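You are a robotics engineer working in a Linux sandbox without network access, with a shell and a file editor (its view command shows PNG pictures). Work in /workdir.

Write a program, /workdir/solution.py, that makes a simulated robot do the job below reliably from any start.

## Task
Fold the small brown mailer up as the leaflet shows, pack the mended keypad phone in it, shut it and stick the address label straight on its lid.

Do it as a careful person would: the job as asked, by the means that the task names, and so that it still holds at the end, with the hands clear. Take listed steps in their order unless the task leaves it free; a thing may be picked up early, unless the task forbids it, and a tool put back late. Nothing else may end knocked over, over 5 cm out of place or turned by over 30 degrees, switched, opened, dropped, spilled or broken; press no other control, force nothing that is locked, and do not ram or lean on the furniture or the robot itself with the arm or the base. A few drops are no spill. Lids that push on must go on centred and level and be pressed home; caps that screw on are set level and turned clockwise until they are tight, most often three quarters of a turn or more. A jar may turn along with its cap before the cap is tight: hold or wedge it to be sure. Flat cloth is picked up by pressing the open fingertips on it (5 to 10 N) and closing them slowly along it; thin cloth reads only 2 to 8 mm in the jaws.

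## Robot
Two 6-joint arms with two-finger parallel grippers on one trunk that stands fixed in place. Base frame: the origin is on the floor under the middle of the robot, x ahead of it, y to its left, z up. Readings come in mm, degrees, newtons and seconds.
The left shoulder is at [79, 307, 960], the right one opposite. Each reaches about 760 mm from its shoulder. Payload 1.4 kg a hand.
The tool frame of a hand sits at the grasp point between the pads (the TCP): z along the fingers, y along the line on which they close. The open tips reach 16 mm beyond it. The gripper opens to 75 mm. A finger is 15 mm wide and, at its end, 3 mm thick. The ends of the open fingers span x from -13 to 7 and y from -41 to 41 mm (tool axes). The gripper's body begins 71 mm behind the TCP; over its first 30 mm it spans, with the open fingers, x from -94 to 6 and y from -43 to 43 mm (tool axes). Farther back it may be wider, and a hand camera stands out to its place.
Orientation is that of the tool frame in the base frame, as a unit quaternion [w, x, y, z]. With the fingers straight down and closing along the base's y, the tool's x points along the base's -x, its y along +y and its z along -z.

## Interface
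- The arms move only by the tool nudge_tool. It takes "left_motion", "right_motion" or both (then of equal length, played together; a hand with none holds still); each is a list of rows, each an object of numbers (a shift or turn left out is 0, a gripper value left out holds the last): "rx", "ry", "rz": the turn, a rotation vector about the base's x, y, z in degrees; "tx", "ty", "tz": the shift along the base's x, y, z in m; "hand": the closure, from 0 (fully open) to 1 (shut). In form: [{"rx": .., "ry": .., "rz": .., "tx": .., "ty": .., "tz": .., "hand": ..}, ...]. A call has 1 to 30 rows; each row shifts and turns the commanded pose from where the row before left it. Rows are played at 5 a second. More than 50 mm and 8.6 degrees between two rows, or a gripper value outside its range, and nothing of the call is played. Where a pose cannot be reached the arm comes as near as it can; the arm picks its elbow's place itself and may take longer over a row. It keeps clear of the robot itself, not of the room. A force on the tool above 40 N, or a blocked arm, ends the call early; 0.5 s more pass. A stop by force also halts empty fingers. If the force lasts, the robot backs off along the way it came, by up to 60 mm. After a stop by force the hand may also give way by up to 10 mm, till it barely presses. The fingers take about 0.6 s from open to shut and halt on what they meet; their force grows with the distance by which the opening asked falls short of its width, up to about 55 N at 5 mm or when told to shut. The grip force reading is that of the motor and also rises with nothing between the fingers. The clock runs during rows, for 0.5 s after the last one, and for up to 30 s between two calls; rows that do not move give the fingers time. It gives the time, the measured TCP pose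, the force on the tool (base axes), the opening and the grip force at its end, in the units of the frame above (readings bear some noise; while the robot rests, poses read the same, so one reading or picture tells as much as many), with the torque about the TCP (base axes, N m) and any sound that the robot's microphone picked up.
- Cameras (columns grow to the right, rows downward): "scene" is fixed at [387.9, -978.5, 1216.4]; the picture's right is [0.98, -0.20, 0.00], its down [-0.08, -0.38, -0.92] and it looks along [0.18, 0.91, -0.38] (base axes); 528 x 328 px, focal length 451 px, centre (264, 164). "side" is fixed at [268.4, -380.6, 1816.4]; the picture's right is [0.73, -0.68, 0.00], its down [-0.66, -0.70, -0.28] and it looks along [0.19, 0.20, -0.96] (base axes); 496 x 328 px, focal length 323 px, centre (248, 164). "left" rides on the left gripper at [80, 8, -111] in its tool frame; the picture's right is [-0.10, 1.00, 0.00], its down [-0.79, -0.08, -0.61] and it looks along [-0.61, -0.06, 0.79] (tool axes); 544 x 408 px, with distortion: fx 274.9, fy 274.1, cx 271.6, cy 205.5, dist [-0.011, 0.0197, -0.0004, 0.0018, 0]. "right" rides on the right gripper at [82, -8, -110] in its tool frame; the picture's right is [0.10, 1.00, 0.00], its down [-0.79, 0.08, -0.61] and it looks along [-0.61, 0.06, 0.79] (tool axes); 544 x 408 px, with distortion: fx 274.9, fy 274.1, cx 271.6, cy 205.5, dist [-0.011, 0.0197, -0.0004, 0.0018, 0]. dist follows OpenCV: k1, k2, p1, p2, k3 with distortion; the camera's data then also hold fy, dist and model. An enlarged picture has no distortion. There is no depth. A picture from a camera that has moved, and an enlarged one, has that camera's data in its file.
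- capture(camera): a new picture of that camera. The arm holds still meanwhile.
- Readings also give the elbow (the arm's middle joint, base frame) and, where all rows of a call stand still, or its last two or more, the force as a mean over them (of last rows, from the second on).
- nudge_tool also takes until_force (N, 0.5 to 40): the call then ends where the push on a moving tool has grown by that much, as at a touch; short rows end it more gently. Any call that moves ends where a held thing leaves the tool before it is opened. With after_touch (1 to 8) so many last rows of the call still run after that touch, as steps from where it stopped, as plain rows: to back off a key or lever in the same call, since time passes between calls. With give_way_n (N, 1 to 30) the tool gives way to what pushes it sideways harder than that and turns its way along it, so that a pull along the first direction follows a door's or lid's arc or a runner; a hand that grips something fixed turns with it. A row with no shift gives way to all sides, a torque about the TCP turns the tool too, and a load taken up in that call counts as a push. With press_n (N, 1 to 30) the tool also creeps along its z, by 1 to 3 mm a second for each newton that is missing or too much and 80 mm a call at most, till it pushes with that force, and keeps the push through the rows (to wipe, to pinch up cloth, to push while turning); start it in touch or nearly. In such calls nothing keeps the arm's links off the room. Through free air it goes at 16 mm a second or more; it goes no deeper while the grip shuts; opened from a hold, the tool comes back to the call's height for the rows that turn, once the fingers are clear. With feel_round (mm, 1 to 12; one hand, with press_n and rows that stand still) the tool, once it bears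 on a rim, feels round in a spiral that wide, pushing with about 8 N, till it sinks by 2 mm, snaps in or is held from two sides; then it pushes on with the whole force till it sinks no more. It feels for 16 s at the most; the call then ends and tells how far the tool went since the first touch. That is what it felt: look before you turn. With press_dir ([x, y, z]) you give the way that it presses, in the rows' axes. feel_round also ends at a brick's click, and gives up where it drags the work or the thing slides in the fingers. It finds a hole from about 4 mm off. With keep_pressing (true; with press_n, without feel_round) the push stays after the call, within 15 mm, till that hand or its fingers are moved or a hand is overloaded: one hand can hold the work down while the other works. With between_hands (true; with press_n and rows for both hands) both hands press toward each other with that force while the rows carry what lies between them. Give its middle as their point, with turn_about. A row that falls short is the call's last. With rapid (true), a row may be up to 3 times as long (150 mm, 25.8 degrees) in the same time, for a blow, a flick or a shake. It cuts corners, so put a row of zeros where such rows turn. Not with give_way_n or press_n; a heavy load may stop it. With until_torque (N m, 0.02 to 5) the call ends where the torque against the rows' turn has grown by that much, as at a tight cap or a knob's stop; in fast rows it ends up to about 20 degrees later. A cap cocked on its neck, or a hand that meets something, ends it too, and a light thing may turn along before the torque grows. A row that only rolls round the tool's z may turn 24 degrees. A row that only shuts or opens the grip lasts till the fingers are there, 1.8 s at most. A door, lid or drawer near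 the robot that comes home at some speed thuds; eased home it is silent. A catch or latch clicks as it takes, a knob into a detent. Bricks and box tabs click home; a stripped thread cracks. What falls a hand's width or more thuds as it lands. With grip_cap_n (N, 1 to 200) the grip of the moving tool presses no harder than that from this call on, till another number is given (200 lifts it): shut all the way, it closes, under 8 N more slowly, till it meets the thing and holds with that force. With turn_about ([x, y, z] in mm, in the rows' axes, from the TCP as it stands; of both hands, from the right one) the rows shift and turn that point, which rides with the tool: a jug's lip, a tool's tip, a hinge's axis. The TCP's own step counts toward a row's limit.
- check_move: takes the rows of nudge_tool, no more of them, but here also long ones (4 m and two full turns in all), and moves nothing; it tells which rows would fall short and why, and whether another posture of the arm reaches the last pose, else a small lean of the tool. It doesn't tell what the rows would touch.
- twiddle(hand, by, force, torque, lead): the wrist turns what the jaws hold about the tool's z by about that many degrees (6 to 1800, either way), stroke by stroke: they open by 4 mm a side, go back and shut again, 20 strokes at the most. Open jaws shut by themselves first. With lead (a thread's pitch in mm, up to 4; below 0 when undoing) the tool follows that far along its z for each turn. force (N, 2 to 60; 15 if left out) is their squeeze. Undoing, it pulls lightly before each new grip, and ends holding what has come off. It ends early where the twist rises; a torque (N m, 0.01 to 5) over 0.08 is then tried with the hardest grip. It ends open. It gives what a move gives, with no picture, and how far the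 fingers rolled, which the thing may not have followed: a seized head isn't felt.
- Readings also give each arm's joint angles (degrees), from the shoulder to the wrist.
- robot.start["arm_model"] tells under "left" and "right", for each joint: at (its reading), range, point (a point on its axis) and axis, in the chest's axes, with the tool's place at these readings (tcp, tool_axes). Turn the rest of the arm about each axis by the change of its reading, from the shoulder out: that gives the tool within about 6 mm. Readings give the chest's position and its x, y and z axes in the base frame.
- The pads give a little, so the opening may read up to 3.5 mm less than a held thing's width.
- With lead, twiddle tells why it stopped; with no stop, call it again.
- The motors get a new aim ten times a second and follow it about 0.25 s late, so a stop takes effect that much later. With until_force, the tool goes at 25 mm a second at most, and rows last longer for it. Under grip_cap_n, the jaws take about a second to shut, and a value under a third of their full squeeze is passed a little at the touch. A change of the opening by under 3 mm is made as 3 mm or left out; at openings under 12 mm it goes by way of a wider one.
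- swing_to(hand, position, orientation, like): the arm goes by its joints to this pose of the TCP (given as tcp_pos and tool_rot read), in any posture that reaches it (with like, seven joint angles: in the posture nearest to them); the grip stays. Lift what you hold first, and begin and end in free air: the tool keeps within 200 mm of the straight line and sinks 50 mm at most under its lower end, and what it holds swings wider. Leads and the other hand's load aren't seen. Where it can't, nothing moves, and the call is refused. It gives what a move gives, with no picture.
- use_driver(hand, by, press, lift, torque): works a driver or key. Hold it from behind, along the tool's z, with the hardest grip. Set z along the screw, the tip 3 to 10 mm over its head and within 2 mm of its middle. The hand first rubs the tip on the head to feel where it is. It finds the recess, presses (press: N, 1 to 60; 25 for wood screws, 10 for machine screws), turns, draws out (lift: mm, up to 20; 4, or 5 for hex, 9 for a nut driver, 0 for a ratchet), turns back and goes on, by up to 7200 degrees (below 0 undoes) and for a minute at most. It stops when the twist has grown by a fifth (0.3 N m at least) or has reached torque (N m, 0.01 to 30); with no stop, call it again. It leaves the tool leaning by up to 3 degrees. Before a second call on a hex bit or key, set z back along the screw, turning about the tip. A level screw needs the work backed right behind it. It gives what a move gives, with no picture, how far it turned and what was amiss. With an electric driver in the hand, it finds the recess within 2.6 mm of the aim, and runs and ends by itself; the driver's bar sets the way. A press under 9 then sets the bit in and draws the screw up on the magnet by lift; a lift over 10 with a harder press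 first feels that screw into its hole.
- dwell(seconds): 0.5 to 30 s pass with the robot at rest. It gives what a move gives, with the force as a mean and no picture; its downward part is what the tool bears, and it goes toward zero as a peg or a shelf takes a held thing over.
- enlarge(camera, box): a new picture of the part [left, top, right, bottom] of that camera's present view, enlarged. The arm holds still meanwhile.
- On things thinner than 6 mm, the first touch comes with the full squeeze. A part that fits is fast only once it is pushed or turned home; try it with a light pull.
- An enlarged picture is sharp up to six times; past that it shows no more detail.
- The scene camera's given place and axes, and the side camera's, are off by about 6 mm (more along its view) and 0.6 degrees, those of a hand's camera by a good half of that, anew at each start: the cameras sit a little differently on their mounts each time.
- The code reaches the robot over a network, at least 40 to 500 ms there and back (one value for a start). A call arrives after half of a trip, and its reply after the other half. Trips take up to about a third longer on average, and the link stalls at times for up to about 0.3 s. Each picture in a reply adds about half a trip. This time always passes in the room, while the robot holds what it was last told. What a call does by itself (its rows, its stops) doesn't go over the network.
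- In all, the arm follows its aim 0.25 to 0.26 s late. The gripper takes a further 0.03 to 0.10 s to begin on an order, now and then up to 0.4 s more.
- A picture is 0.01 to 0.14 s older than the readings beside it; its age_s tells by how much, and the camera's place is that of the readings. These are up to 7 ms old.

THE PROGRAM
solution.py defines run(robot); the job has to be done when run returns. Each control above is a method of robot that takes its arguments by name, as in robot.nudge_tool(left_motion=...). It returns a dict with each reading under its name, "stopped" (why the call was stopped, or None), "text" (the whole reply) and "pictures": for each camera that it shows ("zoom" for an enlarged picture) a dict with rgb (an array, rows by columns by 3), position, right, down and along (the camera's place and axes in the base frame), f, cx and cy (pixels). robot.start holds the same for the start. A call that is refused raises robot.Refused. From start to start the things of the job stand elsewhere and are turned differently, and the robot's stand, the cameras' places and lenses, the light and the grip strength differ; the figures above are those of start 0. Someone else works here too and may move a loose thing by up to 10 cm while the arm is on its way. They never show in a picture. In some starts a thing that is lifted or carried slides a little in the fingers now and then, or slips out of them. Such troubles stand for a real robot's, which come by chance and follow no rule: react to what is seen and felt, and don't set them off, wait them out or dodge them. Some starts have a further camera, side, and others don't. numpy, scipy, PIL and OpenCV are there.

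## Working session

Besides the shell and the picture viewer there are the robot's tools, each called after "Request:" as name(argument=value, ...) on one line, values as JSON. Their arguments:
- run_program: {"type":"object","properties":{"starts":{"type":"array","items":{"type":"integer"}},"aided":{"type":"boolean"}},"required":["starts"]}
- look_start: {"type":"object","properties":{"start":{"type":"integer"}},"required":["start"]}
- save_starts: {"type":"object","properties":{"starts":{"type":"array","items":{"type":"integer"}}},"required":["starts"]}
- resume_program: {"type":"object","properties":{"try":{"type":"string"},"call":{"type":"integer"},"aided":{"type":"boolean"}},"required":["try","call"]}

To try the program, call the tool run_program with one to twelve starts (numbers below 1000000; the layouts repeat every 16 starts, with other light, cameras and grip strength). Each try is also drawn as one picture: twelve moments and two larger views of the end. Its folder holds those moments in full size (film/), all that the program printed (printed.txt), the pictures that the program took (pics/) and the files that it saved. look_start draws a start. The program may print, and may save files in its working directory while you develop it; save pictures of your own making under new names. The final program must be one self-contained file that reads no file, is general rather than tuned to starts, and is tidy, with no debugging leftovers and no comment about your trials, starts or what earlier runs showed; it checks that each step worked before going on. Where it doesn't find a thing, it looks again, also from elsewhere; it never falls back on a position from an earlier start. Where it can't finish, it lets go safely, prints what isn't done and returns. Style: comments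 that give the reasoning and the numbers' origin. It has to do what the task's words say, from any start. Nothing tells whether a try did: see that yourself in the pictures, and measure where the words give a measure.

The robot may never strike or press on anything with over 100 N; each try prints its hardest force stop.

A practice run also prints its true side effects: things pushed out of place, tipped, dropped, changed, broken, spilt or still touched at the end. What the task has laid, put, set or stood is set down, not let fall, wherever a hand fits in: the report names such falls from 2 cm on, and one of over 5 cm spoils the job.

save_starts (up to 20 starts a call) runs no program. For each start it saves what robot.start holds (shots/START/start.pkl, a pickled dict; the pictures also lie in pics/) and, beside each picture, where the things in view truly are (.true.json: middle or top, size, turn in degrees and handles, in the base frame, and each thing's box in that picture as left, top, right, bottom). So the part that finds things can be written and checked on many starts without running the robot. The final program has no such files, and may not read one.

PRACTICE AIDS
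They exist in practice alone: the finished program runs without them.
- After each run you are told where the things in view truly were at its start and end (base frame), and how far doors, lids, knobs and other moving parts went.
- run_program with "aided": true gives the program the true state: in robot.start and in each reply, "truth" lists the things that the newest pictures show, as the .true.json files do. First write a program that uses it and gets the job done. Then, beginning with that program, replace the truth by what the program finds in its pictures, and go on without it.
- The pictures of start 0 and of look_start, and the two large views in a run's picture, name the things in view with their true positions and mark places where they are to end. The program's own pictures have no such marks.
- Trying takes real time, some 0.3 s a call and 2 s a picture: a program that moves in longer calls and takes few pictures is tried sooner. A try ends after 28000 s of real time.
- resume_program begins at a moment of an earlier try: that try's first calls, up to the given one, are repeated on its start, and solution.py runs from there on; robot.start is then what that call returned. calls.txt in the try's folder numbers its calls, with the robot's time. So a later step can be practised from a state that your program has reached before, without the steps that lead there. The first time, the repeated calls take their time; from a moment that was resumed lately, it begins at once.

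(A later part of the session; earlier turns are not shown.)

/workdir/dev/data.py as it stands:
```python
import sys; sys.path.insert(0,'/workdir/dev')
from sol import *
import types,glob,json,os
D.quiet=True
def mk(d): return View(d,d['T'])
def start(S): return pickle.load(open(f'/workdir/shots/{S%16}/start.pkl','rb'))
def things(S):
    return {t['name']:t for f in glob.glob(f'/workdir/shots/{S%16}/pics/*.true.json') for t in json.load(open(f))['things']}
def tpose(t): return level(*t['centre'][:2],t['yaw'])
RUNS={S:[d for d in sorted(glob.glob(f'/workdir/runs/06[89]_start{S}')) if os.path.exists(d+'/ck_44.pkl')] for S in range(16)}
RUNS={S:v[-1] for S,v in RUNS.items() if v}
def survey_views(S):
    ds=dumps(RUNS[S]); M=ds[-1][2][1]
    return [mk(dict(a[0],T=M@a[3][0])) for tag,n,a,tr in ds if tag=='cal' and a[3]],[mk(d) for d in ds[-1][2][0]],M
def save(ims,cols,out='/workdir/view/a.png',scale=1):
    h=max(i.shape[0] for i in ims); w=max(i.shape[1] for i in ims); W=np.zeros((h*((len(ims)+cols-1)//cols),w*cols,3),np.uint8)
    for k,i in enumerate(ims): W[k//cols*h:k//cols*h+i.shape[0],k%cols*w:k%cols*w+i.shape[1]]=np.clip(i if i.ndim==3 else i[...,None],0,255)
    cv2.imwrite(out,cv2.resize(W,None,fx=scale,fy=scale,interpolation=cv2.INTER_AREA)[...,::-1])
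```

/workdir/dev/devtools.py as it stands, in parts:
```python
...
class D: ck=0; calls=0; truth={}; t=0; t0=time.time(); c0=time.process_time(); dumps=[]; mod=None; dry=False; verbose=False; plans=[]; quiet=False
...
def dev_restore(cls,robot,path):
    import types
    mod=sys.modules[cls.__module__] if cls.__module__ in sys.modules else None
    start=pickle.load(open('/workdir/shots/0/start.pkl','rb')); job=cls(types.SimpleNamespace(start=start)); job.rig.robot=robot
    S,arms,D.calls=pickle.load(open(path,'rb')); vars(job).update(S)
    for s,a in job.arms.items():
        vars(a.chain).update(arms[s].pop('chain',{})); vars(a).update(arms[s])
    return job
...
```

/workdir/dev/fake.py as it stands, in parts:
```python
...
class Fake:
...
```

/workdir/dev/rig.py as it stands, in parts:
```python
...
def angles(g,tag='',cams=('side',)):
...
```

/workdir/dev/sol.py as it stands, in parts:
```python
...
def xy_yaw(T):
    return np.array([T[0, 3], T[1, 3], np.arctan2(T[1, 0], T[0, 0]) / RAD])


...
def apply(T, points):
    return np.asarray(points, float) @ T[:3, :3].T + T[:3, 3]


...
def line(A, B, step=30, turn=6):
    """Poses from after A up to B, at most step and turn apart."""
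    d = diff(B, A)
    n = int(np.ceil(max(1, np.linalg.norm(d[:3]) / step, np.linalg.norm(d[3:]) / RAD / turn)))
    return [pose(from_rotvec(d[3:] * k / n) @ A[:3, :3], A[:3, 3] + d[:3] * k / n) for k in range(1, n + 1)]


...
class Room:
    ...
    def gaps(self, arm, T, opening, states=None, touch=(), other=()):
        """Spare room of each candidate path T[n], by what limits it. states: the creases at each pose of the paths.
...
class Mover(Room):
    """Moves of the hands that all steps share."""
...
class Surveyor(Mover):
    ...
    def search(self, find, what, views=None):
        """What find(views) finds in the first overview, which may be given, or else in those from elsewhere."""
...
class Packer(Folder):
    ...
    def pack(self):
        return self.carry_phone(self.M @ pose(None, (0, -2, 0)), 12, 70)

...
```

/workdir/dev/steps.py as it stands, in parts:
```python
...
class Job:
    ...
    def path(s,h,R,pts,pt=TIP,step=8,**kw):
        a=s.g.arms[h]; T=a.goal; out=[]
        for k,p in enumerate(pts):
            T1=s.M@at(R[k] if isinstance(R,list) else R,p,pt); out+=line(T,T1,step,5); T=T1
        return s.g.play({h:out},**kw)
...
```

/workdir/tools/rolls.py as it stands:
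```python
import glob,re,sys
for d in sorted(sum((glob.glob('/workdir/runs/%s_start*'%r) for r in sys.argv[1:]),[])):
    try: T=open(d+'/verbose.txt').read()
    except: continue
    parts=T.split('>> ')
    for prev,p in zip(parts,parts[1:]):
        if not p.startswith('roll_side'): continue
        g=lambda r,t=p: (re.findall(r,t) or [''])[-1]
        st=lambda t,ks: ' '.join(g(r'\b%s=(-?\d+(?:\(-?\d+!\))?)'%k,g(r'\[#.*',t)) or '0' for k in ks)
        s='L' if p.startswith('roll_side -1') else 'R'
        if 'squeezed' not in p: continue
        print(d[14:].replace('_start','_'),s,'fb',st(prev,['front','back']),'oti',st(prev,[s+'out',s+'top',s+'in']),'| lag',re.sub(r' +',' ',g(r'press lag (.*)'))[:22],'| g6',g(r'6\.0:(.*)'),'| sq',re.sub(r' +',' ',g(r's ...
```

```bash
cd /workdir; cat tools/dry.sh; sed -n 1,80p dev/fake.py | cut -c1-220; cat dev/sol.py
```

```text
#!/bin/bash
for S in "$@"; do ( mkdir -p /workdir/runs/dry_start$S; cd /workdir/runs/dry_start$S; python3 /workdir/dev/fake.py $S 2>&1 | tail -4 ) & [ $(jobs -r | wc -l) -ge 2 ] && wait -n; done; wait
for S in "$@"; do echo "S$S: $(grep -c '>>' /workdir/runs/dry_start$S/log.txt) steps, last $(grep '>>' /workdir/runs/dry_start$S/log.txt | tail -1)"; python3 /workdir/tools/log.py dry $S | grep 'station\|FAIL\|route' | sed 's/@0 //; s/plan [a-zA-Z_ ]*-[0-9]*;//g' | cut -c1-150 | head -${N:-8}; done
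"""Dry run: a perfect robot, and a look that takes every step as done."""
import sys; sys.path.insert(0,'/workdir/dev')
from data import *
import sol,os
class Fake:
    class Refused(Exception): pass
    def __init__(s,S): s.start=start(S); s.w={'left':75.,'right':75.}; s.job=None; s.t=0; s.thing=3.; s.rows=0
    def reply(s):
        r={'stopped':None,'text':'heard: click' if not os.environ.get('MISS') or s.job.tries['roll_side',(1 if s.job.latched(-1) else -1,)]>1 else '','t':s.t}
        for a in s.job.arms.values():
            q=getattr(a,'goal_q',a.q); T=a.chain.forward(q); x,y,z,w=Rotation.from_matrix(T[:3,:3]).as_quat()
            r.update({a.name+'_tcp_pos':T[:3,3],a.name+'_tool_rot':[w,x,y,z],a.name+'_joint angles':np.insert(np.degrees(q),2,0),a.name+'_width':s.w[a.name]})
        return r
    def nudge_tool(s,**k):
        names=[f.name for f in traceback.extract_stack()]
        for h in s.w:
            if h+'_motion' in k:
                rows=k[h+'_motion']; assert 1<=len(rows)<=30 and all(np.isfinite(list(r.values())).all() for r in rows); n=len(rows)
                s.w[h]=max(75*(1-rows[-1]['hand']),8 if 'latch' in names else 48 if 'carry_phone' in names else 66*(s.w[h]>70 and k.get('grip_cap_n')==6))
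        s.t+=n*.2+.5; return s.reply()
    def dwell(s,seconds): s.t+=seconds; return s.reply()
    def swing_to(s,**k): return s.reply()
    def capture(s,camera): return {'pictures':{camera:s.start['pictures'][camera]}}
    def enlarge(s,camera,box): return {'pictures':{'zoom':s.start['pictures'][camera]}}
def dry(S,near=None):
    r=Fake(S); j=Job(r); r.job=j; th=things(S); D.dry=True; D.quiet=False
    j.M=tpose(th['small brown mailer']); P=tpose(th['mended keypad phone']); P[2,3]=740; j.note_phone(P); L=tpose(th['address label']); L[2,3]=815; j.note_label(L)
    j.near,j.left,*f=BENCH[S%16]; j.blocks["leaflet"]=(level(*f,740)@about((0,0,0),EX,60)@pose(None,(0,LEAFLET[1]/2,-40)),np.r_[LEAFLET/2,40])
    for a in j.arms.values(): a.learn=lambda:None
    return j
BENCH={1:(262,300,700,-50,-90),2:(182,344,603,5,-104),3:(174,248,634,-89,-98),4:(290,396,722,-23,-94),5:(286,308,726,-1,-98),6:(326,352,774,47,-88),8:(330,404,810,7,-86),9:(270,448,686,93,-94),11:(282,392,734,65,-92),12:
sol.read_mailer=lambda v,M,A,*a: sol.Reading(M,dict(A),1)
sol.Labeller.label_on_lid=lambda s,v: np.zeros(3)
def _phone(*a):
    f=sys._getframe(1).f_locals
    return f['target'] if len(a)>1 else D.job.phone
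sol.find_phone=_phone
sol.find_label=lambda *a: D.job.label
sol.fit_label=lambda v,m,x,*a: (np.array(x),1)
if __name__=='__main__':
    for f in ('log.txt','verbose.txt'): open(f,'w')
    D.job=j=dry(int(sys.argv[1])); j.park(); j.finish(); j.report()
"""Fold the mailer, pack the phone, shut the lid and stick the address label on it.

The hand cameras first find the flat blank, whose known outline also calibrates both arms. From then on the
program goes round one loop: look at the mailer (its place and the angle of every crease), pick the first step of
the leaflet that is not yet done, plan it against a model of arms, card and surroundings, and do it. So every step
is checked by the next look, and repeated where it did not take.

Units are mm, degrees and N. A pose is a 4x4 matrix. The mailer's frame has its origin in the middle of the base's
upper face, X to the right wall, Y to the back wall and Z up. "side" is +1 for right and -1 for left.
"""
from collections import Counter, namedtuple
from copy import copy

import sys; sys.path.insert(0,'/workdir/dev')
from devtools import *
import cv2
import numpy as np
from scipy.optimize import least_squares
from scipy.spatial import cKDTree
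from scipy.spatial.transform import Rotation

RAD = np.pi / 180
EX, EY, EZ = np.eye(3)
TABLE = 740.0  # height of the bench, as the fixed cameras see it; the calibration refers both arms to it
TRUNK = 162.0  # the x of the robot's front
CARD = 3.0  # thickness of the card


class Failed(Exception):
    """A step cannot be planned, or did not go as planned."""


class Stopped(Failed):
    """The robot has ended a move early."""


class Lost(Failed):
    """A thing is not found, though it was looked for from several places."""


# ---------------------------------------------------------------------------------------------------- geometry
def unit(v):
    v = np.asarray(v, float)
    return v / (np.linalg.norm(v, axis=-1, keepdims=True) + 1e-12)


def sin(degrees):
    return np.sin(np.radians(degrees))


def cos(degrees):
    return np.cos(np.radians(degrees))


def wrap(degrees):
    return (degrees + 180) % 360 - 180


def from_rotvec(v):
    return cv2.Rodrigues(np.asarray(v, float))[0]


def rot(axis, degrees):
    return from_rotvec(unit(axis) * degrees * RAD)


def turned(order, *degrees):
    """Turns about the named axes, each riding on those before it. Takes whole arrays of angles."""
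    angles = np.stack(np.broadcast_arrays(*degrees), -1)
    turns = Rotation.from_euler(order, angles.reshape(-1, len(order)), degrees=True)
    return turns.as_matrix().reshape(angles.shape[:-1] + (3, 3))


def vector(*parts):
    return np.stack(np.broadcast_arrays(*parts), -1).astype(float)


def pose(R=None, p=(0, 0, 0)):
    T = np.eye(4)
    T[:3, 3] = p
    if R is not None:
        T[:3, :3] = R
    return T


def level(x, y, yaw, z=TABLE + CARD):
    """Pose of something that lies level; by default at the height of the mailer's frame."""
    return pose(rot(EZ, yaw), (x, y, z))


def spread_out(points, places, z):
    """The points of a thing at each of many places (x, y, yaw)."""
    return points @ np.swapaxes(turned("ZX", places[..., 2], 0), -1, -2) + lifted(places[..., None, :2], z)


def xy_yaw(T):
    return np.array([T[0, 3], T[1, 3], np.arctan2(T[1, 0], T[0, 0]) / RAD])


def inv(T):
    return pose(T[:3, :3].T, -T[:3, :3].T @ T[:3, 3])


def apply(T, points):
    return np.asarray(points, float) @ T[:3, :3].T + T[:3, 3]


def shift(T, by):
    T = np.array(T)
    T[..., :3, 3] += by
    return T


def about(point, axis, degrees):
    """The turn about a line."""
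    R = rot(axis, degrees)
    return pose(R, point - R @ np.asarray(point, float))


def diff(A, B):
    """Shift and rotation vector (radians) that lead from B to A."""
    return np.r_[A[:3, 3] - B[:3, 3], Rotation.from_matrix(A[:3, :3] @ B[:3, :3].T).as_rotvec()]


def line(A, B, step=30, turn=6):
    """Poses from after A up to B, at most step and turn apart."""
    d = diff(B, A)
    n = int(np.ceil(max(1, np.linalg.norm(d[:3]) / step, np.linalg.norm(d[3:]) / RAD / turn)))
    return [pose(from_rotvec(d[3:] * k / n) @ A[:3, :3], A[:3, 3] + d[:3] * k / n) for k in range(1, n + 1)]


def axes(z, x):
    """The rotation with this z axis and an x axis as near to x as can be."""
    z = unit(z)
    x = unit(x - z * np.dot(x, z))
    return np.stack([x, np.cross(z, x), z], 1)


def between(table, u):
    """The row u of a table of key values; a fractional u lies between two rows."""
    return np.array([np.interp(u, np.arange(len(table)), column) for column in np.transpose(table)])


def mirrored(half):
    """A whole outline from its right half."""
    return np.array(list(half) + [(-x, y) for x, y in half[::-1] if x], float)


def rectangle(length, width):
    return np.array([(1, -1), (1, 1), (-1, 1), (-1, -1)]) * (length / 2, width / 2)


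def lifted(points, z=0.0):
    points = np.asarray(points, float)
    return np.concatenate([points, np.full(points.shape[:-1] + (1,), z)], -1)


def edge_samples(outline, step):
    """Points along an anticlockwise outline, and the way it runs at each."""
    points, along = [], []
    for a, b in zip(outline, np.roll(outline, -1, 0)):
        length = np.linalg.norm(b - a)
        n = max(1, int(length / step)) * (length >= 5)
        points += [a + (b - a) * (k + 0.5) / n for k in range(n)]
        along += [(b - a) / length] * n
    return lifted(points), lifted(along)


class Outline:
    """A flat shape with a table of the distance to its edge (below 0 inside), at 1 mm."""
    MARGIN = 70

    def __init__(self, points):
        self.points = np.array(points, float)
        self.low = np.floor(self.points.min(0)) - self.MARGIN
        size = np.ceil(self.points.max(0) + self.MARGIN - self.low).astype(int)
        mask = np.zeros(size[::-1] * 2, np.uint8)
        cv2.fillPoly(mask, [np.int32((self.points - self.low) * 32)], 1, shift=4)
        inside, outside = (cv2.distanceTransform(m, cv2.DIST_L2, cv2.DIST_MASK_PRECISE) for m in (mask, 1 - mask))
        self.field = (outside - inside)[::2, ::2].T / 2

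    def distance(self, p):
        i, j = (np.clip(np.rint(p[..., k] - self.low[k]), 0, self.field.shape[k] - 1).astype(int) for k in (0, 1))
        return self.field[i, j]


# ---------------------------------------------------------------------------------------------------- the mailer
# The cut of the blank, measured in pictures taken from straight above: its right half, from the thumb notch in the
# front wall round to the middle of the tuck flap.
BLANK = mirrored([
    (0, -91.1), (5.6, -92.6), (9.6, -96.6), (11.1, -102), (90.8, -102), (90.8, -100), (114, -98.4), (140, -84.4),
    (140, -60.5), (137, -57.3), (137, -55.1), (142, -55.1), (142, -51.6), (194.3, -48.5), (194.3, -38),
    (196.4, -36.5), (196.4, -20.5), (194.3, -19), (194.3, 19), (196.4, 20.5), (196.4, 36.5), (194.3, 38),
    (194.3, 48.5), (142, 51.6), (142, 55.1), (137, 55.1), (137, 57.3), (140, 60.5), (140, 84.4), (114, 98.4),
    (90.8, 100), (90.8, 101.5), (83, 101.5), (83, 105.5), (89, 106.8), (100, 113.9), (109.6, 126.3), (116.4, 139.3),
    (121, 149.3), (121, 186.5), (82.4, 200.2), (82.4, 206.3), (77.5, 206.3), (77.5, 228.5), (75.2, 235.8),
    (70.8, 242), (64.6, 246.2), (57.5, 248.4), (0, 248.4)])
BLANK_SHAPE = Outline(BLANK)
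LETTER = {1: "R", -1: "L"}


class Panel:
    """A stiff part of the blank. It hangs on its parent by a crease through `hinge`, and lies toward `outward`."""

    def __init__(self, parent, hinge, outward, points):
        self.parent, self.outline = parent, Outline(points)
        self.hinge = np.array([*hinge, -CARD / 2])
        self.axis = np.array([outward[1], -outward[0], 0.0])


def cut_panels():
    """Parents come before their children. A crease reads 0 when flat and 90 when folded up."""
    panels = {
        "base": Panel(None, (0, 0), (0, 1), rectangle(186, 108)),
        "front": Panel("base", (0, -54), (0, -1), mirrored([(0, -91), (8, -94), (11, -102), (90.8, -102), (90.8, -54)])),
        "back": Panel("base", (0, 54), (0, 1), mirrored([(90.8, 54), (90.8, 101.7)])),
        "lid": Panel("back", (0, 102), (0, 1), mirrored([(82.4, 102), (82.4, 206.5)])),
        "tuck": Panel("lid", (0, 207), (0, 1), mirrored(
            [(77.5, 207), (77.5, 228.5), (75.2, 235.8), (70.8, 242), (64.6, 246.2), (57.5, 248.4)]))}
    ear = [(90, 57.3), (137, 57.3), (140, 60.5), (140, 84.4), (114, 98.4), (90, 100)]
    # On either side: front and back ear, outer wall, wall top, inner wall with its two tabs, and the lid's wing.
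    halves = {
        "fear": ("front", 90, [(x, -y) for x, y in ear[::-1]]),
        "bear": ("back", 90, ear),
        "out": ("base", 93, [(93, -55.1), (141, -55.1), (141, 55.1), (93, 55.1)]),
        "top": ("out", 141, [(141, -51.6), (148, -51.3), (148, 51.3), (141, 51.6)]),
        "in": ("top", 148, [(148, -51.3), (194.3, -48.5), (194.3, -38), (196.4, -36.5), (196.4, -20.5), (194.3, -19),
                            (194.3, 19), (196.4, 20.5), (196.4, 36.5), (194.3, 38), (194.3, 48.5), (148, 51.3)]),
        "wing": ("lid", 82, [(82, 105.5), (89, 106.8), (100, 113.9), (109.6, 126.3), (116.4, 139.3), (121, 149.3),
                             (121, 186.5), (82, 200.2)])}
    for side, letter in LETTER.items():
        for name, (parent, x, points) in halves.items():
            panels[letter + name] = Panel(letter + parent if parent in halves else parent, (side * x, 0), (side, 0),
                                          [(side * a, b) for a, b in points[::side]])
    return panels


PANELS = cut_panels()
CREASES = list(PANELS)[1:]


def side_creases(side, *angles):
    """Names the angles of a side's outer wall, wall top, inner wall and two ears."""
    return {LETTER[side] + name: angle for name, angle in zip(("out", "top", "in", "fear", "bear"), angles)}


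LATCHED = {side: {**side_creases(side, 90, 80, 99, 88, 88), "front": 89, "back": 89} for side in LETTER}
SPRUNG = {side: side_creases(side, 60, 35, 75) for side in LETTER}  # rolled over, but the tabs have not caught


def latched(angles, side):
    outer, top, inner = (angles[LETTER[side] + name] for name in ("out", "top", "in"))
    return outer > 82 and top + inner > 165


def frames(angles):
    """For each panel, the pose that takes a point of the flat blank to the mailer's frame.

    The angle "tilt" rocks the whole mailer about the front crease.
    """
    out = {"base": about((0, -54, -CARD), EX, angles.get("tilt", 0))}
    for name in CREASES:
        panel = PANELS[name]
        out[name] = out[panel.parent] @ about(panel.hinge, panel.axis, angles.get(name, 0))
    return out


# ---------------------------------------------------------------------------------------------------- the arms
HANDS = {-1: "left", 1: "right"}
JOINTS = [0, 1, 3, 4, 5, 6]  # the third of the seven readings belongs to no joint
OPEN = 75.0
TIP = np.array([0, 0, 16.0])  # the point between the fingertips, in the tool's frame
# What the joints do under load, from the readings beside camera poses: the servo's stiffness (N m per radian), the
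# give of the link that no reading shows (radians per N m), its slack, and the lag that friction usually causes.
SERVO = np.array([80, 80, 80, 10, 10, 10.0])
GIVE = np.array([0, 0.045, -0.07, 0.72, 0.85, 0]) * RAD
SLACK = np.array([-0.165, -0.07, -0.04, -0.02, -0.06, -0.03]) * RAD
FRICTION = np.array([0.2, 1.0, 0.95, 0.75, 0.7, 0.6]) * RAD
MASSES = np.array([1.47, 0.98, 0.47, 0.40, 0.55])  # kg: upper arm, forearm, two wrist links, gripper
UNCALIBRATED = np.eye(18)[16] * -0.9  # see Arm.calibrate; both shoulder mounts nod by about 0.9 degrees


def place(R, p, point=TIP):
    """Tool poses with the rotations R that put a point of the tool at p. Takes whole arrays."""
    R = np.asarray(R)
    p = np.asarray(p, float) - (R @ np.asarray(point, float)[..., None])[..., 0]
    T = np.zeros(p.shape[:-1] + (4, 4))
    T[..., :3, :3], T[..., :3, 3], T[..., 3, 3] = R, p, 1
    return T


def read_pose(reply, hand):
    w, x, y, z = reply[hand + "_tool_rot"]
< truncated lines 339-2311 >
....linalg.norm(np.diff(keys, axis=1) * (1, 1, 2), axis=-1).sum(1)
        k = np.argmax(np.minimum(leeway, 20) - lengths / 40)
        return np.vstack([start, ways[k]]), leeway[k]

    def slide(self, way):
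        """Moves the mailer along the first part of a way, as far as the hands can turn with it."""
        way = way[:max(2, np.sum(np.maximum.accumulate(np.abs(way[:, 2] - way[0, 2])) < 80))]
        places = np.array([self.M] + [T for a, b in zip(way, way[1:]) for T in line(level(*a), level(*b), 10, 4)])
        sampled = np.linspace(0, len(places) - 1, 4).astype(int)
        (self.shove if self.angles["front"] > 65 and not self.shut() else self.drag)(places, sampled, [self.angles] + [{}] * 3)
        self.M = places[-1]

    def drag(self, places, sampled, states):
        """Drags the mailer under the fingertips of both hands. It only turns along if they are far apart."""
        grid = ground_grid((0, 70), (180, 160), 0, 20).reshape(-1, 3)
        spots = np.vstack([grid[PANELS[name].outline.distance(grid) < -12] for name, F in frames(self.angles).items() if F[2, 2] > cos(5)])
        if self.shut():
            spots = lifted(rectangle(144, 30), LID_TOP)
        tips, middle = (np.stack([apply(T, points) for T in places], -2) for points in (spots, (0, 35, 0)))
        tips = tips[((tips[..., 0] > self.near + 20) & (tips[..., 1] < self.left - 20)).all(1)]  # over the bench
        paths, ways, first = {}, {}, None
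        for side, arm in self.arms.items():
            # A hand that points away from its shoulder digs in or lifts off as it slides, so that is the last choice.
            turns, costs = AHEAD @ hand_turn(side, DRAG_TURNS), (0, 15, 60)
            grips = place(turns[:, None, None], tips).reshape(-1, len(places), 4, 4)
            spare = self.spare(arm, grips[:, sampled], 0, states)
            outward = np.minimum((side * (middle - tips)[..., 1]).min(1), 130)
            for k in np.argsort(np.add.outer(costs, -outward).ravel() - 8 * np.minimum(spare, 3))[:200]:
                spheres = body(arm, grips[k, sampled], 0)[0]
                if spare[k] > -12 and (first is None or apart(first, spheres) > 0):
                    break
            else:
                raise Failed(f"no room for the {arm.name} hand to slide the mailer")
            dev_log("  foothold", apply(inv(self.M), tips[k % len(tips), 0]), k // len(tips), round(spare[k]))  #DEV
            paths[arm], ways[arm], first = grips[k], unit(np.diff(tips[k % len(tips)], axis=0)), spheres
        for arm, path in paths.items():
            self.hold(Hold(arm, inv(self.M) @ path[0], 0, SLIDE_N))
        self.together({arm: (list(path[1:]), 0, SLIDE_N * (SLIDE_MU * ways[arm] - EZ)) for arm, path in paths.items()})
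        dev_log("  slid", xy_yaw(places[-1]), "tip lag", *[apply(arm.goal, TIP) - apply(arm.pose(), TIP) for arm in paths], verbose=True)  #DEV
        self.together({arm: ([arm.pose()] * 2, 0, [-SLIDE_N / 2 * EZ, 0 * EZ]) for arm in paths}, rest=0)
        for arm in paths:
            self.unhold(arm)

    def shove(self, places, sampled, states):
        """Takes the mailer by its upright front wall, beside the thumb notch, with the hand that has more room."""
        front, plans = min(self.angles["front"], 90), []
        for side, arm in self.arms.items():
            def make(x):
                grip = place(turned("XYZ", 90 - front, side * x[:, 0], side * 90) @ UPRIGHT, self.spot("front", side * 38, -80, -CARD / 2, {}))
                return inv(self.M) @ places[sampled] @ grip[:, None]

            self.cramp = side * places[:, 1, 3].mean() / 50
            try:
                grip = self.best(arm, make, [12], [22], 30, states, ["front"])[0][0]
                plans.append((self.cramp, side, grip))
            except Failed:
                continue
        if not plans:
            raise Failed("neither hand can slide the mailer")
        _, side, grip = min(plans)
        arm, grips = self.arms[side], places @ grip
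        self.travel(arm, shift(grips[0], 50 * EZ), 30, cap=20, rest=0)
        self.via(arm, [grips[0]], step=12, free=True)
        self.stay(arm, 7, 0, rest=0)
        self.go(arm, list(grips[1:]), rest=2)
        self.stay(arm, 3, 30, rest=0)
        self.via(arm, [shift(grips[-1], 50 * EZ)], step=12, rest=0)

    def rate(self, step, **changes):
        """The room that a step would lack if things were otherwise, such as M, the mailer's place."""
        now = {name: getattr(self, name) for name in changes}
        vars(self).update(changes, cramp=0)
        try:
            next(step())
            return self.cramp
        except Failed:
            return np.inf
        finally:
            vars(self).update(now)

    def station(self, step):
        """A place where the step has clearly more room than it has here, or None."""
        def awkward(p, ignore=()):  # near HOME the steps have margins that the model of the hands does not show
            x, y, yaw = p - HOME
            astray = np.linalg.norm([x, y / 2.5, wrap(yaw - y / 10) * 2.5])  # off the middle, it turns to face the robot
            if astray > 130:
                return np.inf
            cramp = self.rate(step, M=level(*p), blocks=self.all_but(*ignore))
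            return cramp + max(0, astray - 18) / 3 + max(0, 8 - self.leeway(p, ignore))

        here = xy_yaw(self.M)
        cramp = awkward(here)
        if cramp <= 4:
            return None
        places = HOME + np.stack(np.meshgrid(range(-140, 81, 20), range(-120, 181, 30), range(-24, 25, 12)), -1).reshape(-1, 3)
        cost = np.linalg.norm((places - HOME) * (1, 0.4, 2.5), axis=1)
        places[:, 2] += (places[:, 1] - HOME[1]) // 10
        cost += 8 * np.maximum(0, 25 - self.leeway(places, ["phone"]))
        best, tried = (cramp - 4, None), []
        for p in places[np.argsort(cost)]:
            if best[0] <= 2 or len(tried) == 14:
                break
            if all(np.linalg.norm((p - q) * (1, 0.7, 2)) > 38 for q in tried):
                tried.append(p)
                best = min(best, (awkward(p, ["phone"]), p), key=lambda pair: pair[0])
        dev_log("  station", here, np.round(cramp), "->", best, len(tried))  #DEV
        return best[1]

    def phone_place(self, way):
        """Where to put the phone: clear of the mailer's way and of the hands' work, and handy to pack. None if it is."""
        def rim(places):
            return spread_out(edge_samples(rectangle(*PHONE[:2]), 16)[0], places, TABLE + 8)

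        def clear(places):
            shapes = [(WORK_AREA, way[-1], 10)] + [(BLANK_SHAPE, p, -10) for p in way]
            return np.min([shape.distance(apply(inv(level(*p)), rim(places))) + more for shape, p, more in shapes], (0, 2))

        def unhandy(phone):
            return self.rate(self.pack, M=level(*way[-1]), phone=phone)

        here = xy_yaw(self.phone)
        now = clear(here[None])[0] - 50 * (unhandy(self.phone) > 12)
        if now >= 3:
            return None
        grid = np.meshgrid(range(0, 360, 30), np.arange(self.near + 35, 640, 15), np.arange(-50, self.left - 30, 15), indexing="ij")
        places = np.stack([*grid[1:], grid[0]], -1).reshape(-1, 3)
        # The open fingers need 20 mm beside the phone, and the gripper's body 50 beside anything tall.
        gaps = [block_gap(rim(places), block).min(1) - 40 for block in self.all_but("phone").values()]
        gaps += [rim(places)[..., 0].min(1) - self.near + 5, self.left - rim(places)[..., 1].max(1) + 5, clear(places)]
        grips = place(turned("ZX", places[:, 2], 0) @ hand_turn(-1, (5, 0, 90)), lifted(places[:, :2], TABLE))
        score = np.minimum(np.min(gaps + [3 * (posture(self.arms[-1], grips)[0] - 3)], 0), 20)
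        order = [k for k in np.argsort(np.linalg.norm(places - here, axis=1) / 60 - score) if score[k] > now + 8]
        tried = []
        for p in places[order]:
            if len(tried) < 20 and all(np.linalg.norm((p - q) * (1, 1, 2)) > 55 for q in tried):
                tried.append(p)
                spot = level(*p, TABLE)
                if self.rate(lambda: self.carry_phone(spot)) < 6 and unhandy(spot) < 8:
                    dev_log("  phone clear", round(now), p, round(clear(p[None])[0]), len(tried), verbose=True)  #DEV
                    return spot
        dev_log("  no place for the phone", round(now), len(tried))  #DEV
        return None


# ---------------------------------------------------------------------------------------------------- the job
ESSENTIAL = ("prop_back", "lift_side", "roll_side", "pack", "shut_lid", "press_lid")  # what follows makes no sense without these


class Job(Stager):
    def __init__(self, robot):
        super().__init__(robot)
        self.tries, self.slides = Counter(), Counter()
        self.packed, self.label_offset = False, None

    def to_do(self):
        """The steps that the mailer still needs, in order: method, arguments and most tries."""
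        a = self.angles
        if not (self.latched(-1) or self.latched(1)):
            if a["back"] < 22:
                for name in ("Lin", "Rin", "front"):
                    if a[name] < (20 if name == "front" else 17):
                        yield "pinch", (name,), 7
                if a["front"] < 30:
                    yield "lift_front", (), 4
                yield "prop_back", (), 4
            ears = [a[letter + ear] for letter in "LR" for ear in ("fear", "bear")]
            if max(ears) < 45:
                if a["back"] < 62:
                    yield "raise_back", (), 3
                if a["front"] < 72:
                    yield "raise_front", (), 3
        for side in (1, -1):
            for wall in ("back", "front"):
                if a[LETTER[side] + wall[0] + "ear"] < 70 and not self.latched(side):
                    yield "fold_ear", (side, wall), 3
        for side in (-1, 1):
            if not self.latched(side):
                if a[LETTER[side] + "wing"] > 14:
                    yield "flatten_wing", (side,), 3
                if self.flap(side) < 16:
                    yield "pinch", (LETTER[side] + "in",), 10
                if a[LETTER[side] + "out"] < 25 and self.flap(side) < 85:
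                    yield "lift_side", (side,), 4
                yield "roll_side", (side,), 5
        if not self.packed:
            yield "pack", (), 4
        if not lid_down(a):
            for side in (1, -1):
                if a[LETTER[side] + "wing"] < 78:  # it would land on the side wall
                    yield "fold_wing", (side,), 2 if a[LETTER[side] + "wing"] > 70 else 4
            if a["tuck"] < 42:
                yield "fold_tuck", (), 3
            yield "shut_lid", (), 5
        elif not self.shut():
            yield "press_lid", (), 6
        if self.label_offset is None:
            yield "stick_label", (), 4

    def advance(self):
        """Does one thing toward the first step that is open. False if none is left that may be tried."""
        for name, arguments, most in self.to_do():
            if self.tries[name, arguments] < most:
                break
            if name in ESSENTIAL:
                return False
        else:
            return False

        def step():
            return getattr(self, name)(*arguments)

        dev_log(">>", name, *arguments)  #DEV
        goal = self.station(step) if self.slides[name, arguments] < 6 else None
        if not self.packed and self.tries["carry_phone"] < 5:
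            spot = self.phone_place([xy_yaw(self.M)] if goal is None else self.way(goal, ["phone"])[0])
            if spot is not None:
                dev_log("  move phone", xy_yaw(spot))  #DEV
                self.tries["carry_phone"] += 1
                list(self.carry_phone(spot))
                return True
        if goal is not None:
            self.slides[name, arguments] += 1
            way, leeway = self.way(goal)
            dev_log("  way", round(leeway))  #DEV
            if leeway > -5 and np.linalg.norm((way[-1] - way[0]) * (1, 1, 3)) > 15:
                self.slide(way)
                return True
        self.tries[name, arguments] += 1
        list(step())
        return True

    def withdraw(self):
        """After a step that went wrong: no more load, fingers open, hands up."""
        for arm in self.arms.values():
            if arm.pose()[2, 3] < TABLE + 215:
                try:
                    self.go(arm, [arm.pose()] * 2, min(OPEN, arm.width + 20), rest=0)
                    self.via(arm, [shift(arm.goal, 35 * EZ - 30 * arm.goal[:3, 2])], step=12, rest=0)
                except Failed:
                    continue

    def take_stock(self, everything):
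        """Looks at the mailer and at what is in it and on it; after a mishap, for the other things as well."""
        views = self.look()
        if not self.packed:
            seen = find_phone(views)
            dev_log("  phone seen", None if seen is None else xy_yaw(inv(self.phone) @ seen), verbose=True)  #DEV
            if everything or (seen is not None and np.linalg.norm(seen[:2, 3] - self.phone[:2, 3]) > 25):
                self.note_phone(self.search(find_phone, "phone"))
                dev_log("  phone found", xy_yaw(self.phone))  #DEV
            corners = apply(inv(self.M) @ self.phone, lifted(rectangle(*PHONE[:2])))
            self.packed = self.latched(-1) and self.latched(1) and (np.abs(corners[:, :2]) < (88, 55)).all()
            if self.packed:
                self.blocks = self.all_but("phone")
        if self.tries["stick_label", ()] and self.label_offset is None:
            self.label_offset = self.label_on_lid(views)
            if self.label_offset is None:
                self.note_label(self.search(find_label, "label"))
        self.park()

    def finish(self):
        """A whole job takes some 35 rounds."""
        mishap = False
        for _ in range(120):
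            try:
                self.take_stock(mishap)
                dev_checkpoint(self)  #DEV
                mishap = False
                if not self.advance():
                    return
            except Lost:
                raise
            except Failed as failure:
                dev_log("  FAILED", failure)  #DEV
                self.withdraw()
                mishap = True

    def report(self):
        undone = {"the mailer is not folded up": not (self.latched(-1) and self.latched(1)),
                  "the phone is not packed": not self.packed, "the lid is not shut": not self.shut(),
                  "the label is not on the lid": self.label_offset is None,
                  "the label is askew": self.label_offset is not None and abs(self.label_offset[2]) > 8}
        print("Not done: " + ", ".join(text for text in undone if undone[text]) if any(undone.values()) else "Done.")


def run(robot):
    job = Job(robot)
    try:
        job.survey()
        job.finish()
    except (Failed, robot.Refused) as failure:
        print(f"Giving up: {failure}")
        job.withdraw()
    job.report()
```

```bash
cd /workdir; mkdir -p /tmp/w; cat > /tmp/w/route34.py <<'E'
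import sys; sys.path.insert(0,'/workdir/dev')
import os; os.chdir('/tmp/w')
from fake import *
import sol
r=Fake(2); j=dev_restore(sol.Job,r,'/workdir/runs/081_start34/ck_675.pkl'); r.job=j; D.job=j; D.dry=True
print(xy_yaw(j.M),xy_yaw(j.phone),{k:round(v) for k,v in j.angles.items()})
old=sol.Mover.route
def route(self,arm,goal,opening,other):
    p,w,s=old(self,arm,goal,opening,other)
    if arm.cargo is not None:
        print('spare',s, 'cargo',arm.cargo.min(0),arm.cargo.max(0))
        P=[arm.goal]+p
        for a,b in zip(P,P[1:]):
            for T in sol.line(a,b,20,5):
                g=self.gaps(arm,T[None,None],opening,other=other); k=sorted(g,key=lambda k:g[k][0])[:3]
                print(sol.apply(T,sol.TIP).round(),round(sol.xy_yaw(T)[2]),[(n,int(g[n][0])) for n in k])
    return p,w,s
sol.Mover.route=route
list(j.pack())
E
python3 /tmp/w/route34.py 2>&1 | tail -45 | cut -c1-200
```

```text
[411.6  59.8 -85. ] [583.2 335.3  77.2] {'front': 89, 'back': 89, 'lid': 0, 'tuck': -1, 'Rfear': 88, 'Rbear': 88, 'Rout': 90, 'Rtop': 80, 'Rin': 99, 'Rwing': 0, 'Lfear': 88, 'Lbear': 88, 'Lout': 89, '
spare 2.8361561995519935 cargo [-56.4 -24.1  15.1] [55.4 23.6 27.9]
[567. 329. 813.] 78 [('reach', 14), ('trunk', 46), ('back', 46)]
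[550. 324. 814.] 79 [('reach', 22), ('trunk', 46), ('front', 47)]
[533. 318. 814.] 80 [('reach', 25), ('Lwing', 44), ('trunk', 46)]
[516. 312. 814.] 81 [('reach', 28), ('Lwing', 35), ('trunk', 46)]
[500. 306. 814.] 82 [('Lwing', 28), ('reach', 31), ('tuck', 39)]
[483. 301. 815.] 83 [('Lwing', 22), ('tuck', 33), ('reach', 34)]
[466. 295. 815.] 84 [('Lwing', 19), ('tuck', 32), ('reach', 37)]
[450. 289. 815.] 85 [('Lwing', 15), ('lid', 32), ('tuck', 33)]
[433. 283. 815.] 85 [('Lwing', 15), ('lid', 27), ('tuck', 29)]
[416. 277. 816.] 86 [('Lwing', 19), ('lid', 28), ('tuck', 30)]
[416. 259. 816.] 87 [('Lwing', 16), ('lid', 16), ('tuck', 16)]
[415. 241. 816.] 88 [('tuck', 6), ('lid', 9), ('Lwing', 13)]
[415. 223. 816.] 89 [('tuck', 5), ('cargo', 9), ('lid', 10)]
[414. 205. 817.] 89 [('tuck', 4), ('cargo', 8), ('lid', 11)]
[413. 187. 817.] 90 [('tuck', 5), ('cargo', 9), ('lid', 12)]
[413. 169. 817.] 91 [('tuck', 6), ('cargo', 8), ('lid', 13)]
[412. 150. 817.] 92 [('tuck', 7), ('cargo', 9), ('lid', 15)]
[412. 132. 818.] 92 [('tuck', 9), ('cargo', 10), ('lid', 17)]
[411. 114. 818.] 93 [('cargo', 11), ('tuck', 12), ('lid', 18)]
[410.  96. 818.] 94 [('cargo', 10), ('tuck', 14), ('front', 18)]
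[410.  78. 818.] 95 [('cargo', 14), ('tuck', 16), ('front', 18)]
[409.  60. 818.] 96 [('front', 18), ('tuck', 18), ('cargo', 22)]
```

```bash
cd /workdir; for d in runs/07[0-9]_start* runs/08*_start*; do f=$d/verbose.txt; [ -f $f ] || continue; python3 - "$f" <<'E'
import sys,re
f=sys.argv[1]; out=None
for l in open(f,errors='ignore'):
    if l.startswith('>>'):
        if out and len(out)>1: print(*out)
        out=[f.split('/')[1].replace('start','')] if 'roll_side -1' in l else None
    elif out is not None:
        m=re.match(r'\s+~ (\w+)',l)
        if m:
            g=lambda k:(re.search(r' %s=(-?\d+)'%k,l) or [0,'?'])[1]
            out.append('%s:%s/%s%s'%(m[1][:2],g('front'),g('back'),'t'+g('Ltop') if m[1] in('rolled',) else ''))
        if 'click' in l: out.append('CLICK')
if out and len(out)>1: print(*out)
E
done | cut -c1-190 | tail -32
```

```text
072_5 he:87/80 gu:89/80 up:88/81 sq:88/81 ro:89/82t65
072_5 he:84/74 gu:90/83 up:92/92 sq:92/92 ro:92/92t38
074_5 he:89/82 gu:90/82 up:91/84 sq:91/84 CLICK
076_0 he:90/87 gu:?/88 up:?/88 sq:?/88 CLICK
076_11 he:88/78 gu:88/79 up:88/79 sq:89/80 ro:89/82t69 ro:89/82t70 ro:89/82t71 ro:89/82t73 ro:89/82t74
076_4 he:84/81 gu:84/82 up:84/83 sq:84/82 CLICK
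076_6 he:82/84 gu:?/84 up:85/87 sq:85/87 CLICK
077_17 he:86/83 gu:?/83 up:?/83 sq:?/84 ro:?/84t78 CLICK ro:?/84t79
077_21 he:80/83 gu:79/80 up:80/81 sq:81/82 ro:82/83t78 CLICK ro:83/83t80
077_24 he:84/86 gu:84/86 up:85/86 sq:85/86 ro:85/86t79 CLICK ro:85/86t80
077_27 he:81/87 gu:81/87 up:81/87 sq:82/87 CLICK
077_31 he:83/88 gu:83/87 up:84/87 sq:84/88 CLICK
078_26 CLICK
078_30 CLICK
079_19 pr:83/93 pr:83/93 he:83/93 gu:?/92 up:?/92 sq:?/92
079_23 pr:82/92 he:82/92 gu:?/92 up:?/90 sq:?/92 ro:84/92t67 ro:84/92t67
079_23 pr:84/92 he:84/92 gu:93/93 up:92/93 sq:86/93 ro:85/92t29 ro:85/92t29
079_23 pr:?/91 he:?/91 gu:?/92 up:?/92 sq:85/92 ro:91/93t37 ro:92/93t37
079_23 pr:?/91 he:?/91 gu:85/91 up:93/93 sq:93/93 ro:93/93t10 ro:93/93t10
079_28 pr:81/93 pr:84/93 he:84/93 gu:85/93 up:85/93 sq:86/93 ro:86/93t14 ro:87/93t13
079_28 pr:87/82 pr:83/92 pr:84/93 he:84/93 gu:?/92 up:?/91 sq:85/91 CLICK ro:86/91t79
079_29 pr:83/92 he:83/92 gu:?/92 up:?/92 sq:?/92
079_29 pr:85/90 pr:81/93 he:81/93 gu:92/92 up:89/? sq:?/92 ro:86/92t38 ro:86/92t39
079_29 pr:85/93 he:85/93 gu:93/? up:93/? sq:89/92 ro:90/92t32 ro:90/92t32
079_29 pr:84/86 pr:84/67 pr:84/69 he:84/69 gu:?/71 up:?/71 sq:?/74 ro:89/76t30 ro:93/77t30
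081_11 pr:82/93 he:90/86 gu:?/87 up:?/87 sq:?/87 CLICK ro:?/87t81
081_32 pr:84/70 pr:91/84 pr:84/92 he:87/92 gu:?/92 up:87/92 sq:87/92 ro:87/92t66 sq:?/92 ro:88/92t71 sq:88/92 ro:88/92t70
081_32 pr:85/90 he:?/86 gu:92/85 up:92/85 sq:92/85 ro:92/85t66 sq:92/85 ro:92/85t67 sq:92/84 ro:92/84t68
081_32 pr:87/85 he:93/72 gu:93/73 up:92/75 sq:92/78 ro:92/81t61 sq:92/81 ro:92/82t66 sq:92/82 ro:92/82t67
081_34 pr:82/93 he:90/90 gu:90/90 up:90/90 sq:90/90 CLICK
081_41 pr:85/87 he:93/81 gu:?/81 up:92/82 sq:92/82 ro:92/82t66 sq:92/82 ro:92/82t68 sq:92/82 ro:92/82t62
081_41 pr:?/86 he:?/77 gu:92/77 up:92/78 sq:92/80 ro:92/82t63 sq:92/82 ro:92/82t67 sq:92/83
```

```bash
cd /workdir; ls runs/077_start17 | grep -v "^ck_"; for r in 076_start0 077_start17 078_start28; do f=$(ls runs/$r/*.py 2>/dev/null | head -1); [ -n "$f" ] && { echo "== $r"; awk '/def plan_ear_press/{f=1} /def plan_rail/{f=0} f' $f | grep -v DEV | cut -c1-170; }; done; grep -h "press lag" runs/07[678]_start*/verbose.txt | cut -c1-60 | tr '\n' ';'
```

```text
calls.txt
dump.pkl
film
film.png
log.txt
pics
printed.txt
solution.py
verbose.txt
== 076_start0
    def plan_ear_press(self, arm, other):
        """The sloping sides of two open fingers on both ears of a side. Pressed down, these pull the walls upright."""
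        ears, point = [LETTER[arm.side] + name for name in ("fear", "bear")], np.array([-26, 0, -8.4])

        def key(u, x):
            creases = {wall: self.angles[wall] + (92 - self.angles[wall]) * u for wall in ("front", "back")}
            p, q = (self.spot(ear, 127 * arm.side, y, -CARD / 2, creases) for ear, y in zip(ears, (-91.4, 91.4)))
            return Touch(place(hand_turn(arm.side, x), (p + q) / 2, point), -EZ, creases, min(q[1] - p[1] - 4, OPEN), point)

        return Plan(self, arm, key, [(0, 45), (0, 10)], (0, 0.5, 1), [], [42, 0, -90], [10, 5, 15], ears, other)

== 077_start17
    def plan_ear_press(self, arm, other):
        """The sloping sides of two open fingers on both ears of a side. Closing, they drag front and back wall upright."""
        ears, point = [LETTER[arm.side] + name for name in ("fear", "bear")], np.array([-26, 0, -8.4])

        def key(u, x):
            creases = {wall: self.angles[wall] + (91 - self.angles[wall]) * u for wall in ("front", "back")}
            p, q = (self.spot(ear, 127 * arm.side, y, -CARD / 2, creases) for ear, y in zip(ears, (-91.4, 91.4)))
            turn = rot(EX, np.arctan2((q - p)[2], (q - p)[1]) / RAD) @ hand_turn(arm.side, x)
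            return Touch(place(turn, (p + q) / 2, point), -EZ, creases, min(np.hypot(*(q - p)[1:]) - 4, OPEN), point)

        return Plan(self, arm, key, [(0, 45), (0, 10)], (0, 0.5, 1), [], [42, 0, -90], [10, 3, 15], ears, other)

== 078_start28
    def plan_ear_press(self, arm, other):
        """The sloping sides of two open fingers on both ears of a side. Closing, they drag front and back wall upright."""
        ears, point = [LETTER[arm.side] + name for name in ("fear", "bear")], np.array([-26, 0, -8.4])

        def key(u, x):
            creases = {wall: self.angles[wall] + (91 - self.angles[wall]) * u for wall in ("front", "back")}
            p, q = (self.spot(ear, 127 * arm.side, y, -CARD / 2, creases) for ear, y in zip(ears, (-91.4, 91.4)))
            turn = rot(EX, np.arctan2((q - p)[2], (q - p)[1]) / RAD) @ hand_turn(arm.side, x)
            return Touch(place(turn, (p + q) / 2, point), -EZ, creases, min(np.hypot(*(q - p)[1:]) - 4, OPEN), point)

        return Plan(self, arm, key, [(0, 45), (0, 10)], (0, 0.5, 1), [], [42, 0, -90], [10, 3, 15], ears, other)

  press lag [-1.1  2.6  6.5] -0.7552645086705319;  press lag [-2.5  2.1  6.6] -1.146733183623951;  press lag [-3.1  1.8  7.9] 1.3166281737267056;  press lag [-2.3  3.4  7.5] 0.7026649033673564;  press lag [-0.9 -0.1  2.8] -1.7216460510096496;  press lag [-2.3  3.1  9.2] 1.0994352510212089;  press lag [-4.2 -1.6  7.9] -1.036154576839234;  press lag [-4.4 -4.6  5.6] 0.6006776034835255;  press lag [-3.5  0.4  7.1] -0.30593070853989346;  press lag [-2.1  0.5  6.8] 0.3419823470102443;  press lag [-0.3  5.6  7.5] 0.5264198009183545;  press lag [0.6 0.7 5.8] -0.5135689721112371;  press lag [-0.5  4.3  4.9] -1.2949263990475046;  press lag [-2.   0.2  8.1] -0.7169607079826719;
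```

```bash
cd /workdir; for r in 077_start17 078_start28 079_start28; do echo "== $r"; awk '/def roll_side/{f=1} /def latch\(/{f=0} f' runs/$r/solution.py | grep -n -A12 "self.approach(plan)" | cut -c1-190 | head -14;  awk '/def press_ears/{f=1} /def plan_rail/{f=0} f' runs/$r/solution.py | grep -v DEV | cut -c1-190 | md5sum; done;  awk '/def press_ears/{f=1} /def plan_rail/{f=0} f' runs/078_start28/solution.py | grep -v DEV | cut -c1-190; python3 tools/rolls.py 078 | grep " L " | cut -c1-60,150-260
```

```text
== 077_start17
28:        self.approach(plan)
29-        if self.latched(-side):
30-            self.hold(hold)
31-        else:
32-            self.approach(hold)
33-            self.enter(hold, step=10)
34-            touches = [hold.at(u) for u in (0, 0, 0, 0, 0, 0.2, 0.4, 0.6, 0.8, 1, 1)]  # friction needs the load first
35-            self.work(holder, [t.pose for t in touches], [t.opening for t in touches],
36-                      [-min(14, 3 * k) * EZ for k in range(len(touches))], touches[0].point)
37-            dev_log("  press lag", self.tip(holder, touches[0].point) - apply(touches[-1].pose, touches[0].point), holder.width - touches[-1].opening, verbose=True)  #DEV
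38-        dev_peek(self, "held")  #DEV
39-        self.enter(plan, step=10)
40-        self.guide(plan, (0, 1, 1.5, 2, 3, 3.5, 4, 5, 5.5, 6), -0.5 * side * EX, 8, 5, EX)
d41d8cd98f00b204e9800998ecf8427e  -
== 078_start28
28:        self.approach(plan)
29-        if self.latched(-side):
30-            self.hold(hold)
31-        else:
32-            self.approach(hold)
33-            self.enter(hold, step=10)
34-            touches = [hold.at(u) for u in (0, 0, 0, 0, 0, 0.2, 0.4, 0.6, 0.8, 1, 1)]  # friction needs the load first
35-            self.work(holder, [t.pose for t in touches], [t.opening for t in touches],
36-                      [-min(14, 3 * k) * EZ for k in range(len(touches))], touches[0].point)
37-            dev_log("  press lag", self.tip(holder, touches[0].point) - apply(touches[-1].pose, touches[0].point), holder.width - touches[-1].opening, verbose=True)  #DEV
38-        dev_peek(self, "held")  #DEV
39-        self.enter(plan, step=10)
40-        self.guide(plan, (0, 1, 1.5, 2, 3, 3.5, 4, 5, 5.5, 6), -0.5 * side * EX, 8, 5, EX)
d41d8cd98f00b204e9800998ecf8427e  -
== 079_start28
32:        self.approach(plan)
33-        if self.latched(-side):
34-            self.hold(hold)
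35-        else:
36-            self.press_ears(hold)
37-        dev_peek(self, "held")  #DEV
38-        self.enter(plan, step=10)
39-        self.guide(plan, (0, 1, 1.5, 2, 3, 3.5, 4, 5, 5.5, 6), -0.5 * side * EX, 8, 5, EX)
40-        self.angles.update(plan.at(6).creases)
41-        touches = [plan.at(u) for u in np.linspace(6, 8, 9)[1:]]
42-        self.work(arm, [t.pose for t in touches], [max(t.opening, 14) for t in touches], -4 * EZ)
43-        dev_peek(self, "upright")  #DEV
44-        self.angles.update((LATCHED if self.latch(arm) else SPRUNG)[side])
bc21daa2fa40adcff7cdf1ffc1eea602  -
078_26 L fb 81 65 oti 38 0 29 | lag [-2.1 0.5 6.8] 0.34198 |
078_28 L fb 76 64 oti 44 0 30(18!) | lag [-0.3 5.6 7.5] 0.5281 90
078_28 L fb 81 90 oti 93 38(62!) 104(81!) | lag [0.6 0.7 5.8 80 72
078_28 L fb 80 72 oti 51 36 76(82!) | lag [-0.5 4.3 4.9] -1. 71
078_30 L fb 76 66 oti 42 0 27(21!) | lag [-2. 0.2 8.1] -0.71
```

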